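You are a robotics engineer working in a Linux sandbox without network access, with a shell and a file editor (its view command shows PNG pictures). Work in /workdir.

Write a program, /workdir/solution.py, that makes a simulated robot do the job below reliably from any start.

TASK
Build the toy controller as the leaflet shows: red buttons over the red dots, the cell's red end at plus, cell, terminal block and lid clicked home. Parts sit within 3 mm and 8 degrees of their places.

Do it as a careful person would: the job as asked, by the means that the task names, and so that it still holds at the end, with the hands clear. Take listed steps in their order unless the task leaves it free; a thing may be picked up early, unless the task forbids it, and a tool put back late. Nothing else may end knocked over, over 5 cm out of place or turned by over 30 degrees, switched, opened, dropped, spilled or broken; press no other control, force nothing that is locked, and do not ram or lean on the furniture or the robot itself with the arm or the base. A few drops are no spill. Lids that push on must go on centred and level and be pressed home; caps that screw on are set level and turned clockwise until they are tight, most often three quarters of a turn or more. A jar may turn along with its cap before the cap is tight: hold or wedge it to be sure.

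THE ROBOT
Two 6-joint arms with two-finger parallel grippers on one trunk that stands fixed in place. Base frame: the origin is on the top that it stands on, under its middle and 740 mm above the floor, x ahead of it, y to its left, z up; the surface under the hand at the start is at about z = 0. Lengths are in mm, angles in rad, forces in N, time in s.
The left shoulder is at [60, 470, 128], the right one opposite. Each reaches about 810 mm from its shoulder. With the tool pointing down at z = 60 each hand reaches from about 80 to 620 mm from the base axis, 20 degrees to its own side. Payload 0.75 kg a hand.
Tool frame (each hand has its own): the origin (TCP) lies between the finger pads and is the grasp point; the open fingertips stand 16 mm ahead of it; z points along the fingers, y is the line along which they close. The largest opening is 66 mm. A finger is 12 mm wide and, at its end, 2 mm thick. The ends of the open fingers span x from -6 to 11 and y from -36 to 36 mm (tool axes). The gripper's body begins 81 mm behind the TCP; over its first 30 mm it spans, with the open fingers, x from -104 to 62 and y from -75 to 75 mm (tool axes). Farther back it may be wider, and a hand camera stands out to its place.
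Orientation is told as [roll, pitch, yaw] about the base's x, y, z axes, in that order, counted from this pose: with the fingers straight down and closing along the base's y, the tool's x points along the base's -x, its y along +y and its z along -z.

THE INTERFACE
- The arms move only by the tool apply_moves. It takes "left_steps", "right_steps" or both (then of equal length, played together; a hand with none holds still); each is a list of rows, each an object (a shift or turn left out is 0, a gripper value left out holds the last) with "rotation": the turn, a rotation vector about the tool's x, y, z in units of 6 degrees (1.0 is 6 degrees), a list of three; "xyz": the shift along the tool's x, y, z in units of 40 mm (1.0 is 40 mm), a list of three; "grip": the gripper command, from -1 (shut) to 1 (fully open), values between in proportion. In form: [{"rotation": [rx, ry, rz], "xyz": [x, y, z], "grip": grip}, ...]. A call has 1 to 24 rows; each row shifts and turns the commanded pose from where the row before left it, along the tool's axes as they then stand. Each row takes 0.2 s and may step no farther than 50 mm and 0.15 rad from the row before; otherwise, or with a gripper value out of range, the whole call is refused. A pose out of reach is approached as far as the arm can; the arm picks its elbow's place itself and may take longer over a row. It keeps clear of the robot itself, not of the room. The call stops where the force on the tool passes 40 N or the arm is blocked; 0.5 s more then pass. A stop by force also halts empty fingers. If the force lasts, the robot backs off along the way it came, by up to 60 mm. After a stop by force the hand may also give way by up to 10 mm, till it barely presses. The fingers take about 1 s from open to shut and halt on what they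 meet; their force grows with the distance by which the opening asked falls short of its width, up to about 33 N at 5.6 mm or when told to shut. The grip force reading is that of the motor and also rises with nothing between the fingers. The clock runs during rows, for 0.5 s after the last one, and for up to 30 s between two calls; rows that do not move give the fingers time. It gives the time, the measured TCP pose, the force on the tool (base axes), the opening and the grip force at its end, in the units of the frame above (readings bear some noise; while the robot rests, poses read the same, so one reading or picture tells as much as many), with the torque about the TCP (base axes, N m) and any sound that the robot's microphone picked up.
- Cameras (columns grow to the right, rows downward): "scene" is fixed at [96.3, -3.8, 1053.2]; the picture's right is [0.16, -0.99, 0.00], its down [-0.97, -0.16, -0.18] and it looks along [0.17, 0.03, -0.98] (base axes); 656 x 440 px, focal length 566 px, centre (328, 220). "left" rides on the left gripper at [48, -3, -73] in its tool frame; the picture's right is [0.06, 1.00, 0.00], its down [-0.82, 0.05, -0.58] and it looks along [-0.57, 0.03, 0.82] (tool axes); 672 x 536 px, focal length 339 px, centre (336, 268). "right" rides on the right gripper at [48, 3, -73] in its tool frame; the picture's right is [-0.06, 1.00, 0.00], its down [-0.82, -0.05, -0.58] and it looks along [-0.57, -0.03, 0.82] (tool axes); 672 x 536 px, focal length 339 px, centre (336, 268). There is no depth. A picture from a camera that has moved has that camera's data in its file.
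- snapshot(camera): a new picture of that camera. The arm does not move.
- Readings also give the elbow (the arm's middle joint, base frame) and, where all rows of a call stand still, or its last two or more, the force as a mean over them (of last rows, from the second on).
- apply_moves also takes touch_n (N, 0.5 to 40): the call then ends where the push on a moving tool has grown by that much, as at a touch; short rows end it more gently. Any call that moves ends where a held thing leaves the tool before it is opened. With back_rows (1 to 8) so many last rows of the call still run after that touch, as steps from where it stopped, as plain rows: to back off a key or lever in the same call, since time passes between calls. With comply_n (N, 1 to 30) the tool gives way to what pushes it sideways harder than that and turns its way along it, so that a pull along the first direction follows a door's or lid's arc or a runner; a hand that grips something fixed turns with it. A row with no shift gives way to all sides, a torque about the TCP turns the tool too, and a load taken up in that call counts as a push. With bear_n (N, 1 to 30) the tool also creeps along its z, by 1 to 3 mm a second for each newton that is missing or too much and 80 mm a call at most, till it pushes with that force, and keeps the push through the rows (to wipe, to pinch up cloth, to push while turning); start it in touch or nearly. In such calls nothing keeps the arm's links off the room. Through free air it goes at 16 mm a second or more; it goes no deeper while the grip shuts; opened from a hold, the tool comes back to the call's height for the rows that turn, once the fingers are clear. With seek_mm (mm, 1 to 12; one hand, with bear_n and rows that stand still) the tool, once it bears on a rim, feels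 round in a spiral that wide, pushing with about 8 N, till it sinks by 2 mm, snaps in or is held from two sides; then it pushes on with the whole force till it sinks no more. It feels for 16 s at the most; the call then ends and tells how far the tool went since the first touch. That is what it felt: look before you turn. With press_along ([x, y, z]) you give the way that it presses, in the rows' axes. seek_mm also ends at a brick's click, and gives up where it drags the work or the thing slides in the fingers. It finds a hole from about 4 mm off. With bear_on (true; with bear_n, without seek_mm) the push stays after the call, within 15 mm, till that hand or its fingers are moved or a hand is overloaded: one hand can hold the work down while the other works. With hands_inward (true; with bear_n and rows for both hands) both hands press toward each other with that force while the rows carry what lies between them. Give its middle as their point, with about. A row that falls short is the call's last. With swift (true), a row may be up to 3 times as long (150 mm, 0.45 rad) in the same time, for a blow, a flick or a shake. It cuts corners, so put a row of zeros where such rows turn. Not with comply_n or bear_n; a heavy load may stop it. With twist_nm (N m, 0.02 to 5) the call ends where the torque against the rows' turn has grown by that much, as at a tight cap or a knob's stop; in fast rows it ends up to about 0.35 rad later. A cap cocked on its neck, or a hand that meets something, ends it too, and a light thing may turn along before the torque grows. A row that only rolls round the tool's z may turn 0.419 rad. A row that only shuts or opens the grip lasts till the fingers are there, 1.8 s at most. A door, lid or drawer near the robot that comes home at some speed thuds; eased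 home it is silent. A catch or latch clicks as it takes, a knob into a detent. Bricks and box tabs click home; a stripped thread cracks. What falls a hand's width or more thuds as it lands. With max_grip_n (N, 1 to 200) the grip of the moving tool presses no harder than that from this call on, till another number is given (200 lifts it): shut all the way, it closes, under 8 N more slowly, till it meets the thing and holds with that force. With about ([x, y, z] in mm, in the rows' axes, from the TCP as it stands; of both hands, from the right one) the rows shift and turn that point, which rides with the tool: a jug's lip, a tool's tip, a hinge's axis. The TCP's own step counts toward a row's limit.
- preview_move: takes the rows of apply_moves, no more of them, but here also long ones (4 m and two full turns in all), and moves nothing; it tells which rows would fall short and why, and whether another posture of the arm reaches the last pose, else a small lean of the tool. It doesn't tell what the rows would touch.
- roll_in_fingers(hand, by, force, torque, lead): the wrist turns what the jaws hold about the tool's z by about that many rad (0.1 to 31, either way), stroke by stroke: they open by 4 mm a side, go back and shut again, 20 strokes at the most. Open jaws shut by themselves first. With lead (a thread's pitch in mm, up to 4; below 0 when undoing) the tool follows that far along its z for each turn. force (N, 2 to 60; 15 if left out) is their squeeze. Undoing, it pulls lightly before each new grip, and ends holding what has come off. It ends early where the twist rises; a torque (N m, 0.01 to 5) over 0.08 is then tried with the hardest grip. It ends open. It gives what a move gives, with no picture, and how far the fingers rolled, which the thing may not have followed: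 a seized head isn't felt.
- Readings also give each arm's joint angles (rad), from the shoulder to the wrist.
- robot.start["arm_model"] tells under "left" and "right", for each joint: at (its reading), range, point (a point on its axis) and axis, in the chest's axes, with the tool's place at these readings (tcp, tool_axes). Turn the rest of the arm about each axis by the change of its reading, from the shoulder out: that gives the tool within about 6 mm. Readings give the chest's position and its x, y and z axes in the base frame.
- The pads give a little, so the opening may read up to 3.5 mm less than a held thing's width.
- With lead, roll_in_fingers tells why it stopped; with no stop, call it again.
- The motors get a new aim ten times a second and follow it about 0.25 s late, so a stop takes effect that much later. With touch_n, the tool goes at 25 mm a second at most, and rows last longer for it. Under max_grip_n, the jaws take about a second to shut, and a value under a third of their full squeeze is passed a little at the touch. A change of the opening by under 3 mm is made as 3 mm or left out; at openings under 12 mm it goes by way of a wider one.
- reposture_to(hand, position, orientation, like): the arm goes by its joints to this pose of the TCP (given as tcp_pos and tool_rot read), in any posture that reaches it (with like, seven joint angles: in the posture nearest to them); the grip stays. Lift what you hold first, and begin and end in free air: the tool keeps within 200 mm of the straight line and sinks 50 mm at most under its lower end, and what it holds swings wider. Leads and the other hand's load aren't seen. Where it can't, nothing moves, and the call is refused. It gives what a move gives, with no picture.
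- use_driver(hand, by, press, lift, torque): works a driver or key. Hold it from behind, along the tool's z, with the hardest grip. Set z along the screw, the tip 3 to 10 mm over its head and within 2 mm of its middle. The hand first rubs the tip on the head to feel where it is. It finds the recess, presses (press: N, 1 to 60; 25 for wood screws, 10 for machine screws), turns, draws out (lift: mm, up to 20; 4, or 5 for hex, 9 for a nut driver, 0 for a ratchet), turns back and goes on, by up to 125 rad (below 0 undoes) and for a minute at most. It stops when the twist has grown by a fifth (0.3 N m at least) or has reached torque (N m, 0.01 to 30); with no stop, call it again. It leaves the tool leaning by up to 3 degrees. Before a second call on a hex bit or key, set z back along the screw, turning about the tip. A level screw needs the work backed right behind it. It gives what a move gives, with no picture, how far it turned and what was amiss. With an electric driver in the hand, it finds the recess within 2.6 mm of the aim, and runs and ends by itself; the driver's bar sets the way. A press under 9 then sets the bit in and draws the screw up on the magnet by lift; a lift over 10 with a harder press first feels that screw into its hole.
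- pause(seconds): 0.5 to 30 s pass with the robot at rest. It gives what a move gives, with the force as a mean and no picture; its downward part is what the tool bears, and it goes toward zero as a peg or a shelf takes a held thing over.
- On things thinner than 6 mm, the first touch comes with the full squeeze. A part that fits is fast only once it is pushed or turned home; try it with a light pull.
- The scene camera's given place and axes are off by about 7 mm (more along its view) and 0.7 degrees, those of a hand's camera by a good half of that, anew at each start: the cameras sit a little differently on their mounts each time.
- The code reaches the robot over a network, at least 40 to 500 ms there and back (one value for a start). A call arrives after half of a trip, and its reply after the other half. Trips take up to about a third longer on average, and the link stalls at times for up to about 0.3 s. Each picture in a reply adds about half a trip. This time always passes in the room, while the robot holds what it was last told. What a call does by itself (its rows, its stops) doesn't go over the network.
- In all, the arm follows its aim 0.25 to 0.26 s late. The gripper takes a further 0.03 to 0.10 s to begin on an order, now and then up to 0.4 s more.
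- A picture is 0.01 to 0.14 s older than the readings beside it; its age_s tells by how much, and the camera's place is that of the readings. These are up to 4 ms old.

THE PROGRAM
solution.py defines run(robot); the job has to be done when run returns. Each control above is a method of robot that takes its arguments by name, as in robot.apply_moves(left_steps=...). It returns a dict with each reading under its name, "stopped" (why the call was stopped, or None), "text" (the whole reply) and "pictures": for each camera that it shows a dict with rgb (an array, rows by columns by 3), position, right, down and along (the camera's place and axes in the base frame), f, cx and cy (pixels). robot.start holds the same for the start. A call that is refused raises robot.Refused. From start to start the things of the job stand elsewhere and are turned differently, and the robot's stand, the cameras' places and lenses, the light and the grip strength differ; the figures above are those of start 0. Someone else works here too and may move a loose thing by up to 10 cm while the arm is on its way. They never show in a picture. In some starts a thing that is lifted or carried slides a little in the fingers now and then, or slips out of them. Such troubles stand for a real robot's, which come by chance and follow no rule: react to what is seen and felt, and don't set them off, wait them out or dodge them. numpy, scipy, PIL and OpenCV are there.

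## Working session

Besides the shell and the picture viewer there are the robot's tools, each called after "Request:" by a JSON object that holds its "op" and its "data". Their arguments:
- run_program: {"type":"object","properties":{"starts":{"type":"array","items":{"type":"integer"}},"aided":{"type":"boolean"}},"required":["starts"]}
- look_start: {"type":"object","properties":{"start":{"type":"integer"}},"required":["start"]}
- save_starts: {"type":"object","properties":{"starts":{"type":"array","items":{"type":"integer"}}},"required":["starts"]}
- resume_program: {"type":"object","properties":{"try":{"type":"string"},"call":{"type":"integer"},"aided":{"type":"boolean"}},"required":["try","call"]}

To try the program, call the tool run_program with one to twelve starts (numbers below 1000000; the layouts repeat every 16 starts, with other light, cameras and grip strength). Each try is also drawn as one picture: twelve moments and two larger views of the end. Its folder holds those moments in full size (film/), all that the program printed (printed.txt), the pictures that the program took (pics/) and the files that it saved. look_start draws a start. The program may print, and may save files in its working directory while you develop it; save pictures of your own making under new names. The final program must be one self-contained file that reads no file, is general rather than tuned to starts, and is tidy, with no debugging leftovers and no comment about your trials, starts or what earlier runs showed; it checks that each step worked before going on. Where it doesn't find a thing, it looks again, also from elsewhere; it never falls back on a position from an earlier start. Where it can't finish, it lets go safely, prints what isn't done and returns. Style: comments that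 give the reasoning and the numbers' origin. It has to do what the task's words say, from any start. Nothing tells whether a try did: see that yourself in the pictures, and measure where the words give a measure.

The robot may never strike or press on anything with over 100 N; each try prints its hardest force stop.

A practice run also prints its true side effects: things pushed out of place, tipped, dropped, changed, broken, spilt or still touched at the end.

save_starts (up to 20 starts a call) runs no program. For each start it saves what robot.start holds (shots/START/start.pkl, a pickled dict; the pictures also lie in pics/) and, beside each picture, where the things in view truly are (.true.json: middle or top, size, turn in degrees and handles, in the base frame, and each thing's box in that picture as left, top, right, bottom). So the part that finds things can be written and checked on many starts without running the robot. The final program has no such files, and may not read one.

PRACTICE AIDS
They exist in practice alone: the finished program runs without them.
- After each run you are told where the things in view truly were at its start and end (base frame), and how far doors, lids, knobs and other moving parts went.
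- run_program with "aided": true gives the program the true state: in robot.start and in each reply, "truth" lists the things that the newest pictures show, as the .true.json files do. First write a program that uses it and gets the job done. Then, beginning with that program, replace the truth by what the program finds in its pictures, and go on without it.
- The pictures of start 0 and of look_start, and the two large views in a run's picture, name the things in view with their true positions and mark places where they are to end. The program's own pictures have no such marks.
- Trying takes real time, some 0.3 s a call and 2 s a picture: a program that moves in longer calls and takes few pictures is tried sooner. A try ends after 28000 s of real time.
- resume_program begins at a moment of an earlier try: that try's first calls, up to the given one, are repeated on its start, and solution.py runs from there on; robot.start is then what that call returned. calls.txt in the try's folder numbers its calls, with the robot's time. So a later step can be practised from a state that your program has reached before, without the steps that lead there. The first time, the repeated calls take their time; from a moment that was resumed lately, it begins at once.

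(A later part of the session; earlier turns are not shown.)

```bash
cd /workdir && export OMP_NUM_THREADS=1 OPENBLAS_NUM_THREADS=1; python3 t60.py 022_start2 022_start5 022_start10 022_start100 > /tmp/a.txt & python3 t60.py 022_start107 022_start102 022_start108 021_start11; wait; cat /tmp/a.txt
```

```text
022_start107 cell 27 0.4 1.6 3 m0.88
022_start107 cell 30 0.2 0.4 1 m0.93
022_start107 terminal block 48 0.3 0.2 2 m0.78
022_start107 left switch 1 74 0.2 -0.2 0 m0.77 | 0.6 0.8 0 m0.83 | 1.0 0.7 0 m0.74 | 0.9 3.0 0 m0.82
022_start107 left switch 1 103 0.2 -0.2 0 m0.77 | 0.5 0.3 0 m0.84 | 0.8 0.1 0 m0.71 | 0.3 0.4 0 m0.85
022_start107 left switch 1 119 0.3 -0.2 0 m0.75 | 0.3 0.2 0 m0.83 | 0.6 0.0 0 m0.73 | 0.3 0.9 0 m0.86
022_start107 left switch 1 135 0.3 -0.4 0 m0.77 | 0.5 0.2 0 m0.84 | 0.9 0.1 0 m0.72 | 0.4 -0.3 0 m0.82
022_start107 right switch 1 176 0.2 -0.6 0 m0.77 | 0.3 -0.5 0 m0.73 | 0.3 -0.6 0 m0.77 | 0.2 -0.7 0 m0.83
022_start107 left switch 1 178 0.4 -0.3 0 m0.82 | 0.5 -0.4 0 m0.81 | 0.5 -0.5 0 m0.79 | 0.4 -0.3 0 m0.82
022_start102 cell 27 0.6 0.7 2 m0.81
022_start102 cell 30 0.3 1.0 2 m0.91
022_start102 terminal block 70 0.4 0.1 2 m0.80
022_start102 left switch 1 103 0.4 -0.5 0 m0.89 | 0.2 -0.0 0 m0.78 | 0.5 -0.9 0 m0.86 | 0.4 -0.3 0 m0.85
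022_start102 right switch 1 136 0.3 -0.5 0 m0.67 | 0.0 -0.2 0 m0.67 | 0.2 -0.6 0 m0.69 | 0.4 -0.7 0 m0.82
022_start102 left switch 1 138 0.3 -0.4 0 m0.86 | 0.3 -0.4 0 m0.87 | 0.2 -0.5 0 m0.81 | 0.4 -0.4 0 m0.87
022_start102 lid 146 0.0 -0.5 0 m0.85
022_start102 left key pad 1 168 1.0 -0.2 1 m0.97 | 1.1 -0.3 1 m0.97 | 1.0 -0.0 2 m0.96 | 1.0 -0.0 0 m0.98
022_start102 right key pad 1 212 1.5 0.1 2 m0.97 | 1.4 -0.0 0 m0.96 | 0.4 -0.1 1 m0.98 | 1.0 -0.1 1 m0.97
022_start108 cell 28 0.1 1.6 0 m0.95
022_start108 cell 31 0.1 0.6 1 m0.95
022_start108 terminal block 54 0.3 0.2 3 m0.84
022_start108 left switch 1 92 0.1 -0.1 0 m0.75 | 0.2 0.1 0 m0.79 | 0.5 0.0 0 m0.71 | 0.3 -0.1 0 m0.82
022_start108 right switch 1 138 0.2 -0.6 0 m0.85 | 0.3 -0.4 0 m0.80 | 0.1 -0.6 0 m0.80 | 0.2 -0.5 0 m0.89
022_start108 left switch 1 140 0.4 -0.4 0 m0.77 | 0.4 -0.3 0 m0.78 | 0.4 -0.2 0 m0.75 | 0.2 -0.3 0 m0.84
022_start108 lid 152 0.1 -0.8 0 m0.84
022_start108 left key pad 1 180 1.2 -0.2 0 m0.97 | 1.1 -0.2 0 m0.96 | 0.9 0.1 1 m0.95 | 1.1 0.1 1 m0.93
022_start108 right key pad 1 214 1.0 0.0 1 m0.97 | 1.1 -0.1 1 m0.97 | 0.7 0.1 1 m0.96 | 1.1 0.2 2 m0.98
021_start11 cell 28 0.1 2.1 3 m0.91
021_start11 cell 31 0.3 0.3 0 m0.94
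021_start11 terminal block 51 0.3 0.0 2 m0.78
021_start11 left switch 1 81 0.2 -0.2 0 m0.82 | 0.2 -0.1 0 m0.77 | 0.2 -0.3 0 m0.80 | 0.2 -0.4 0 m0.79
021_start11 right switch 1 120 0.1 -0.5 0 m0.80 | 0.1 -0.3 0 m0.75 | 0.2 -0.6 0 m0.76 | 0.3 -0.6 0 m0.87
021_start11 left switch 1 122 0.3 -0.3 0 m0.83 | 0.2 -0.5 0 m0.85 | 0.2 -0.5 0 m0.81 | 0.3 -0.3 0 m0.84
021_start11 lid 131 0.1 -0.5 0 m0.85
021_start11 left key pad 1 165 1.0 -0.2 0 m0.97 | 1.1 -0.4 1 m0.97 | 3.7 -5.8 7 m0.18 | 0.7 0.0 1 m0.97
021_start11 left key pad 1 192 0.9 0.0 1 m0.96 | 0.8 -0.1 1 m0.96 | 0.9 0.3 1 m0.86 | 0.6 0.2 2 m0.96
022_start2 cell 28 0.1 3.2 2 m0.92
022_start2 cell 31 0.2 0.6 2 m0.95
022_start2 terminal block 50 0.1 -0.1 2 m0.78
022_start2 left switch 1 81 0.2 -0.2 0 m0.84 | 0.1 -0.3 0 m0.68 | 0.3 -0.4 0 m0.89 | 0.1 -0.4 0 m0.75
022_start2 right switch 1 118 0.1 -0.3 0 m0.81 | 0.2 -0.3 0 m0.81 | 0.3 -0.4 0 m0.66 | 0.3 -0.8 0 m0.83
022_start2 left switch 1 120 0.2 -0.5 0 m0.78 | 0.2 -0.3 0 m0.81 | 0.4 -0.1 0 m0.73 | 0.3 -0.6 0 m0.80
022_start2 lid 130 0.2 -0.5 1 m0.81
022_start2 left key pad 1 158 0.8 0.2 1 m0.93 | 0.5 0.2 2 m0.93 | 0.6 0.4 1 m0.99 | 0.6 0.3 2 m0.97
022_start2 left key pad 1 258 0.1 -0.1 2 m0.96 | 0.2 -0.1 1 m0.96 | 0.9 0.1 1 m0.95 | 0.9 0.2 2 m0.97
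022_start5 cell 27 0.1 3.2 5 m0.93
022_start5 cell 30 0.1 0.4 1 m0.95
022_start5 terminal block 51 0.1 -0.0 2 m0.84
022_start5 left switch 1 84 0.2 -0.2 0 m0.81 | 0.2 0.1 0 m0.75 | 0.3 -0.1 0 m0.82 | 0.3 -0.2 0 m0.83
022_start5 right switch 1 122 0.3 -0.5 0 m0.82 | 0.1 -0.3 0 m0.82 | 0.4 -0.3 0 m0.71 | 0.6 -0.5 0 m0.85
022_start5 left switch 1 124 0.2 -0.6 0 m0.79 | 0.1 -0.4 0 m0.80 | 0.2 -0.0 0 m0.75 | 0.2 -0.5 0 m0.80
022_start5 lid 134 0.2 -0.8 1 m0.86
022_start5 left key pad 1 164 1.8 -0.1 1 m0.94 | 0.8 -0.3 0 m0.97 | 1.1 0.1 1 m0.93 | 0.6 0.3 2 m0.98
022_start5 right key pad 1 194 0.6 -0.2 1 m0.98 | 0.3 -0.2 0 m0.97 | 0.7 0.3 2 m0.94 | 0.6 0.3 2 m0.97
022_start10 cell 33 0.4 3.1 3 m0.92
022_start10 cell 36 0.1 0.7 0 m0.96
022_start10 terminal block 52 0.3 -0.0 3 m0.83
022_start10 left switch 1 81 0.2 -0.3 0 m0.75 | 0.5 -0.2 0 m0.71 | 0.1 -0.5 0 m0.76 | 0.2 -0.5 0 m0.85
022_start10 right switch 1 119 0.2 -0.6 0 m0.86 | 0.1 -0.4 0 m0.75 | 0.2 -0.7 0 m0.86 | 0.5 -0.5 0 m0.81
022_start10 left switch 1 121 0.1 -0.4 0 m0.77 | 0.3 -0.3 0 m0.70 | 0.1 -0.4 0 m0.75 | 0.4 -0.4 0 m0.83
022_start10 lid 130 0.2 -0.7 1 m0.82
022_start10 left key pad 1 157 1.1 -0.1 1 m0.96 | 0.6 -0.0 1 m0.96 | 1.1 0.2 0 m0.96 | 0.6 0.1 2 m0.95
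022_start10 right key pad 1 184 1.1 0.0 1 m0.98 | 1.1 -0.0 1 m0.96 | 0.6 0.3 2 m0.93 | 1.0 0.4 3 m0.96
022_start100 cell 26 0.4 2.0 3 m0.87
022_start100 cell 29 0.2 0.7 2 m0.92
022_start100 terminal block 52 0.2 0.0 2 m0.76
022_start100 left switch 1 89 0.2 -0.2 0 m0.79 | 0.5 -0.0 0 m0.67 | 0.2 -0.3 0 m0.77 | 0.4 -0.3 0 m0.75
022_start100 right switch 1 144 0.6 -0.0 0 m0.79 | 0.5 -0.2 0 m0.75 | 0.4 -0.3 0 m0.80 | 0.2 -0.5 0 m0.85
022_start100 left switch 1 146 0.2 -0.3 0 m0.88 | 0.4 -0.5 0 m0.83 | 0.4 -0.4 0 m0.85 | 0.3 -0.4 0 m0.85
022_start100 lid 159 0.1 -0.7 1 m0.85
022_start100 left key pad 1 191 1.3 -0.3 1 m0.97 | 0.3 0.0 1 m0.97 | 0.7 -0.0 2 m0.98 | 0.9 -0.3 1 m0.98
022_start100 right key pad 1 217 2.1 0.0 2 m0.98 | 1.8 -0.1 1 m0.98 | 0.6 0.3 2 m0.97 | 1.5 0.3 3 m0.94
```

```bash
cd /workdir && sed -n 150,300p runs/022_start107/debug.txt | grep -v "^fixture\|look #" | cut -c1-130; echo; sed -n 50,72p runs/022_start10/debug.txt | cut -c1-140; echo; sed -n 328,346p runs/022_start100/debug.txt | cut -c1-140
```

```text
down True [-0.23  0.9   0.04 -0.11 -0.05 -0.18] [0.1, -1.5, 7.8] 0
PLAN switch [-258.07  213.3    18.9 ] [0. 0. 1.] 0.85 left left switch 1 0.66 None 420.3 9.7 0.0
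over 0 [-0.36 -0.75  0.64]
take switch [-0.03 -0.43 -0.79]
opening 9.0 9.7 20.9
at grasp [ 0.06  0.   -0.7   0.   -0.01  0.  ] 0.04 0.91 0.68
held [-0.9   0.    1.23  0.   -0.    0.  ] 0.01 False
held [-0.67  0.    0.78 -0.   -0.   -0.  ] 0.01 False
align 0 [ 0.96  0.03 -0.06 -0.06  0.23 -0.06] 0.93
held [-0.67  0.    0.78 -0.    0.   -0.  ] 0.01 False
align 1 [-0.11  0.16 -0.43 -0.06  0.03  0.11] 0.18
down False [-0.08  0.22  0.34 -0.11 -0.07  0.12] [0.0, -0.7, 2.8] 0
PLAN switch [-201.07  206.18   18.9 ] [-0.  0.  1.] 0.81 left left switch 4 0.67 None 457.1 9.7 0.0
over 0 [-0.23 -0.39  1.04]
take switch [-1.52  0.08 -0.93]
opening 9.0 9.7 20.6
at grasp [ 0.18  0.   -2.26  0.   -0.07  0.  ] 0.12 0.85 0.68
held [-0.67  0.    1.9  -0.    0.    0.  ] 0.02 False
held [-0.9   0.    1.79  0.    0.    0.  ] 0.01 False
align 0 [ 1.11  0.15  0.2  -0.23 -0.01 -0.3 ] 1.18
held [-1.12  0.    2.24 -0.    0.   -0.  ] 0.03 False
align 1 [ 0.29  0.53  0.25  0.18  0.03 -0.09] 0.56
down False [-0.03  0.04  0.06  0.18 -0.03  0.02] [-0.1, -1.9, 4.6] 0
RESULT left switch 2 [ 0.28  0.42  0.44 -0.    0.   -0.  ] 0.82 False
RESULT left switch 3 [ 0.75  0.47  0.17 -0.   -0.   -0.  ] 0.71 False
RESULT left switch 1 [-0.02  0.21 -0.29  0.    0.   -0.  ] 0.77 False
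RESULT left switch 4 [-0.82  0.28  2.87 -0.    0.   -0.  ] 0.82 False
PLAN switch [-58.22 -21.98  24.77] [ 0. -0.  1.] 0.83 left None 3.13 [ 0.57  0.   -0.82] 507.2 9.7 0.0
PLAN switch [-60.58 -21.98  27.89] [0. 0. 1.] 0.71 left None 3.01 [-0.55 -0.15 -0.82] 515.7 9.7 0.0
PLAN switch [-57.51 -22.05  24.44] [ 0.12 -0.32 -0.94] 0.53 left None 12.39 [-0.13  0.56 -0.82] 524.9 9.7 49.74
PLAN switch [-60.2  -21.29  24.15] [-0.02 -0.48  0.88] 0.57 left None 6.25 None 524.9 9.7 9.95
PLAN switch [-142.29  -68.81   18.9 ] [0. 0. 1.] 0.88 left left switch 4 0.7 None 564.4 9.7 0.0
over 0 [ 1.24 -0.18 -0.02]
over 1 [-0.22 -0.05 -0.31]
take switch [ 0.69 -0.33  0.39]
opening 9.0 9.7 20.5
at grasp [-0.5   0.    0.19  0.   -0.35  0.  ] -0.06 0.89 0.46
held [-0.  0.  0. -0. -0. -0.] 0.0 False
held [-0. -0.  0. -0. -0.  0.] 0.0 False
align 0 [ 3.6   1.55  9.4   0.36 -0.79  0.3 ] 3.78
held [-0.  0.  0. -0.  0. -0.] 0.0 False
align 1 [ 4.15 -2.19  9.14  0.24 -0.92 -0.61] 4.43
TROUBLE something is in the way of the switch
held [-0.45 -0.    0.34  0.   -0.   -0.  ] 0.0 False
put down [-0.36  0.08 -0.18]
PLAN switch [-58.31 -22.21  23.94] [-0.   -0.03  1.  ] 0.64 left None 2.75 [ 0.16 -0.55 -0.82] 635.7 9.7 0.0
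PLAN switch [-59.25 -21.46  22.61] [-0.02 -0.16  0.99] 0.61 left None 3.33 [-0.42  0.39 -0.82] 646.8 9.7 0.0
PLAN switch [-58.3  -20.89  24.03] [-0.15 -0.18  0.97] 0.6 left None 3.2 [-0.45 -0.35 -0.82] 658.3 9.7 9.95
PLAN switch [-57.43 -21.93  23.44] [ 0.07 -0.09  0.99] 0.56 left None 2.95 None 670.1 9.7 0.0
over 0 [ 0.87  0.38 -0.56]
take switch [-0.57  0.79  0.35]
opening 9.1 9.7 21.1
at grasp [1.74 0.   0.14 0.   0.04 0.  ] -0.76 0.64 0.87
held [-1.34 -0.    2.12 -0.    0.   -0.  ] 0.04 False
put down [0.15 0.32 1.12]
PLAN switch [-163.68   21.34   18.89] [0. 0. 1.] 0.87 left left switch 4 0.67 [-0.37 -0.43 -0.82] 709.5 9.7 0.0
PLAN switch [-163.88   21.43   18.9 ] [ 0. -0.  1.] 0.89 left left switch 4 0.67 None 714.3 9.7 0.0
over 0 [-0.05  0.18 -1.88]
take switch [0.61 0.75 0.9 ]
opening 9.0 9.7 20.7
at grasp [ 0.83  0.    0.37  0.   -0.04  0.  ] -0.13 0.87 0.54
held [ 0.22  0.   -0.45 -0.   -0.   -0.  ] 0.0 False
held [ 0.22  0.   -1.57  0.    0.   -0.  ] 0.01 False
align 0 [ 0.54  1.18 -0.11 -0.35  0.1  -0.24] 1.15
held [ 0.9  -0.   -2.35 -0.   -0.   -0.  ] 0.03 False
align 1 [-0.17  1.36 -0.7   0.17  0.19  0.22] 1.4
held [ 0. -0.  0. -0.  0. -0.] 0.0 False
align 2 [ 0.41 -0.06 -0.42 -0.15 -0.15  0.05] 0.44
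down False [ 0.26  0.15 -0.15 -0.13 -0.23  0.27] [0.2, -1.3, 3.5] 0
RESULT left switch 2 [ 0.15  0.39  0.54 -0.    0.   -0.  ] 0.84 False
RESULT left switch 3 [ 0.42  0.35 -0.33 -0.   -0.   -0.  ] 0.72 False
RESULT left switch 1 [-0.03  0.21 -0.26  0.    0.   -0.  ] 0.77 False
RESULT left switch 4 [-0.74  0.49  3.84  0.    0.    0.  ] 0.82 False
PLAN switch [-58.46 -21.86  25.74] [ 0. -0.  1.] 0.89 left None 3.12 [ 0.57  0.   -0.82] 757.2 9.7 0.0

held [ 0.   -0.02 -0.16 -0.   -0.18  0.  ] -0.0 False
fixture [-0.68  0.27] 0.41
   look #29 left NOGRID [-0.27 -0.08  0.01] call 69 cpu 34
held [-0.01 -0.03  0.31 -0.    0.42  0.  ] -0.0 False
fixture [-0.76  0.38] 0.44
align 0 [-0.46 -0.83  2.29  0.02 -0.11 -0.25] 0.94
   look #30 left NOGRID [-0.23 -0.   -0.06] call 71 cpu 34
held [-0.01  0.02  0.23  0.    0.36 -0.  ] -0.0 False
fixture [-0.69  0.4 ] 0.45
align 1 [ 0.23 -0.08 -1.37 -0.02 -0.17  0.25] 0.26
   look #31 left NOGRID [-0.01  0.27 -0.2 ] call 75 cpu 35
held [-0.01 -0.05  0.24 -0.    0.22 -0.  ] 0.0 False
fixture [-0.62 -0.44] 0.45
down -1.0 [ 0.17  0.05  7.03 -0.01 -3.64  0.36] [-15.03 -24.64  23.98]
TROUBLE a pose is out of reach
   look #32 left grid [ 0.11  0.13 -0.28] call 81 cpu 35
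   look #33 right grid [ 0.01 -0.13 -0.36] call 85 cpu 36
   look #34 right grid [ 0.67 -0.04 -0.27] call 87 cpu 37
fixture [-0.71  0.51] 0.44
fixture [-0.49  0.45] 0.41
RESULT cell [ 0.33  0.25  3.1   0.   -2.95 -0.02] 0.92 False
press 2.97 [  2.74 -23.29  31.25]
   look #35 right grid [ 0.46  0.04 -0.05] call 89 cpu 39

   look #106 left grid [-0.18 -0.08 -0.34] call 300 cpu 124
fixture [-0.39  0.72] 0.13
down False [-0.25  0.08  1.02  0.06  0.16 -0.03] [0.2, -0.3, 1.8] 0
PLAN switch [-156.97 -102.61    4.93] [-0.  1. -0.] 0.8 left None 7.16 None 698.3 15.8 0.0
   look #107 left grid [-0.41 -0.12  0.07] call 304 cpu 127
over 0 [-2.36  4.22 -0.22]
over 1 [-0.83  0.67  0.72]
take switch [-1.27  0.49  0.24]
opening 14.8 15.8 33.1
   look #108 left grid [-0.22 -0.01  0.19] call 309 cpu 128
at grasp [-1.81 -0.   -0.23  0.   -0.05  0.  ] 0.11 0.27 1.07
TROUBLE the fingers don't hold the switch as they should
   look #109 left grid [ 0.47 -0.26  0.04] call 313 cpu 129
PLAN switch [-320.21 -104.01    5.15] [-0.  1.  0.] 0.77 left None 7.48 None 723.8 27.8 9.95
   look #110 left grid [ 0.08 -0.07  0.16] call 315 cpu 132
over 0 [-3.01  2.98 -0.48]
over 1 [-0.55  1.16  0.04]
over 2 [-0.5  -0.39  1.11]
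take switch [-0.27 -0.06  0.29]
```

```bash
cd /workdir; ls; wc -l src/*; cat dev/run.py; cat build.py
```

```text
D_left.pkl
D_right.pkl
V0.pkl
X.pkl
base_x.py
build.py
colours.pkl
dev
dims.py
e1.py
e2.py
e3.py
e4.py
e5.py
ed.py
grid.py
kin.py
lib0.py
lk.sh
mont.py
ortho.py
pics
rc.py
runs
shots
show.sh
slib.py
solution.py
src
src_ctx3
src_ctx4
src_ctx6
src_ctx8
src_ctx9
start0
steps.pkl
t1.py
t10.py
t11.py
t12.py
t13.py
t14.py
t15.py
t16.py
t17.py
t18.py
t19.py
t2.py
t20.py
t21.py
t22.py
t3.py
t30.py
t31.py
t32.py
t33.py
t34.py
t35.py
t36.py
t37.py
t38.py
t39.py
t4.py
t40.py
t41.py
t5.py
t50.py
t51.py
t52.py
t53.py
t54.py
t55.py
t56.py
t57.py
t58.py
t59.py
t6.out
t6.py
t60.py
t61.py
t62.py
t63.py
t64.py
t65.py
t66.py
t67.py
t68.py
t69.py
t7.py
t70.py
t71.py
t72.py
t73.py
t74.py
t75.py
t76.py
t77.py
t78.py
t79.py
t8.py
t80.py
t9.py
tl.py
v
xlib.py
   131 src/a_geometry.py
   172 src/b_shapes.py
   333 src/c_render.py
   126 src/d_calibration.py
   410 src/e_scene.py
   196 src/f_arm.py
   205 src/g_plan.py
   593 src/h_job.py
  2166 total
class Cap(BaseException): pass
WALL,TROUBLES,T0,COUNT=3000,8,time.time(),[0]
def note(*a):
    print(*[round(float(x),2) if isinstance(x,(float,np.floating)) else x for x in a])
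    if a[0]=='TROUBLE':
        COUNT[0]+=1
        if not isinstance(a[1],Trouble): traceback.print_exc();traceback.print_exc(file=_out)
    if a[0] in('PLAN','TROUBLE') and (COUNT[0]>TROUBLES or time.time()-T0>WALL): raise Cap()
_look=Arm.look
def look(self):
    n=len(self.calibration.sightings);pred=self.calibration.predict(self.reading)[0];v=_look(self);good=len(self.calibration.sightings)>n
    print('   look #%d'%sum(e[0]=='snapshot' for e in LOG),self.side,'grid' if good else 'NOGRID',difference(v.camera,pred)[:3],'call',sum(e[0] not in('view','start') for e in LOG),'cpu %.0f'%time.process_time())
    LOG.append(('view',dict(side=self.side,tag=('look',),camera=v.camera,gains=self.gains,good=good,opening=self.opening,eye=self.calibration.eye,base=self.calibration.base,q=self.q,held=self.held and (self.held.part.kind.name,self.held.in_hand)),{}))
    if len(LOG)%40<2: save_log()
    return v
Arm.look=look
_read=Arm.read
def read(self,reply):
    odd=[l for l in reply['text'].split('\n') if not l.startswith(('left_','right_','chest','t:','left joints','right joints'))]
    if odd and reply.get('t',0)>0: print('   TEXT',' | '.join(odd)[:250])
    _read(self,reply)
Arm.read=read
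import os
START=int(os.getcwd().split('start')[-1]) if 'start' in os.getcwd() else -1
_run=run
import resource
def run(robot):
    try: _run(Spy(robot))
    except Cap: _print('CAPPED')
    except Exception: traceback.print_exc();traceback.print_exc(file=_out)
    save_log();print('END');_print('wall %.0f cpu %.0f troubles %d rss %d'%(time.time()-T0,time.process_time(),COUNT[0],resource.getrusage(0).ru_maxrss//1024))
import sys,glob
parts=sorted(glob.glob('/workdir/src/[a-y]_*.py'))
text=''.join(open(p).read() for p in parts)
for extra in sys.argv[1:]: text+='\n\n'+open(extra).read()
open('/workdir/solution.py','w').write(text)
compile(text,'solution.py','exec');print(len(text.split('\n')),'lines')
```

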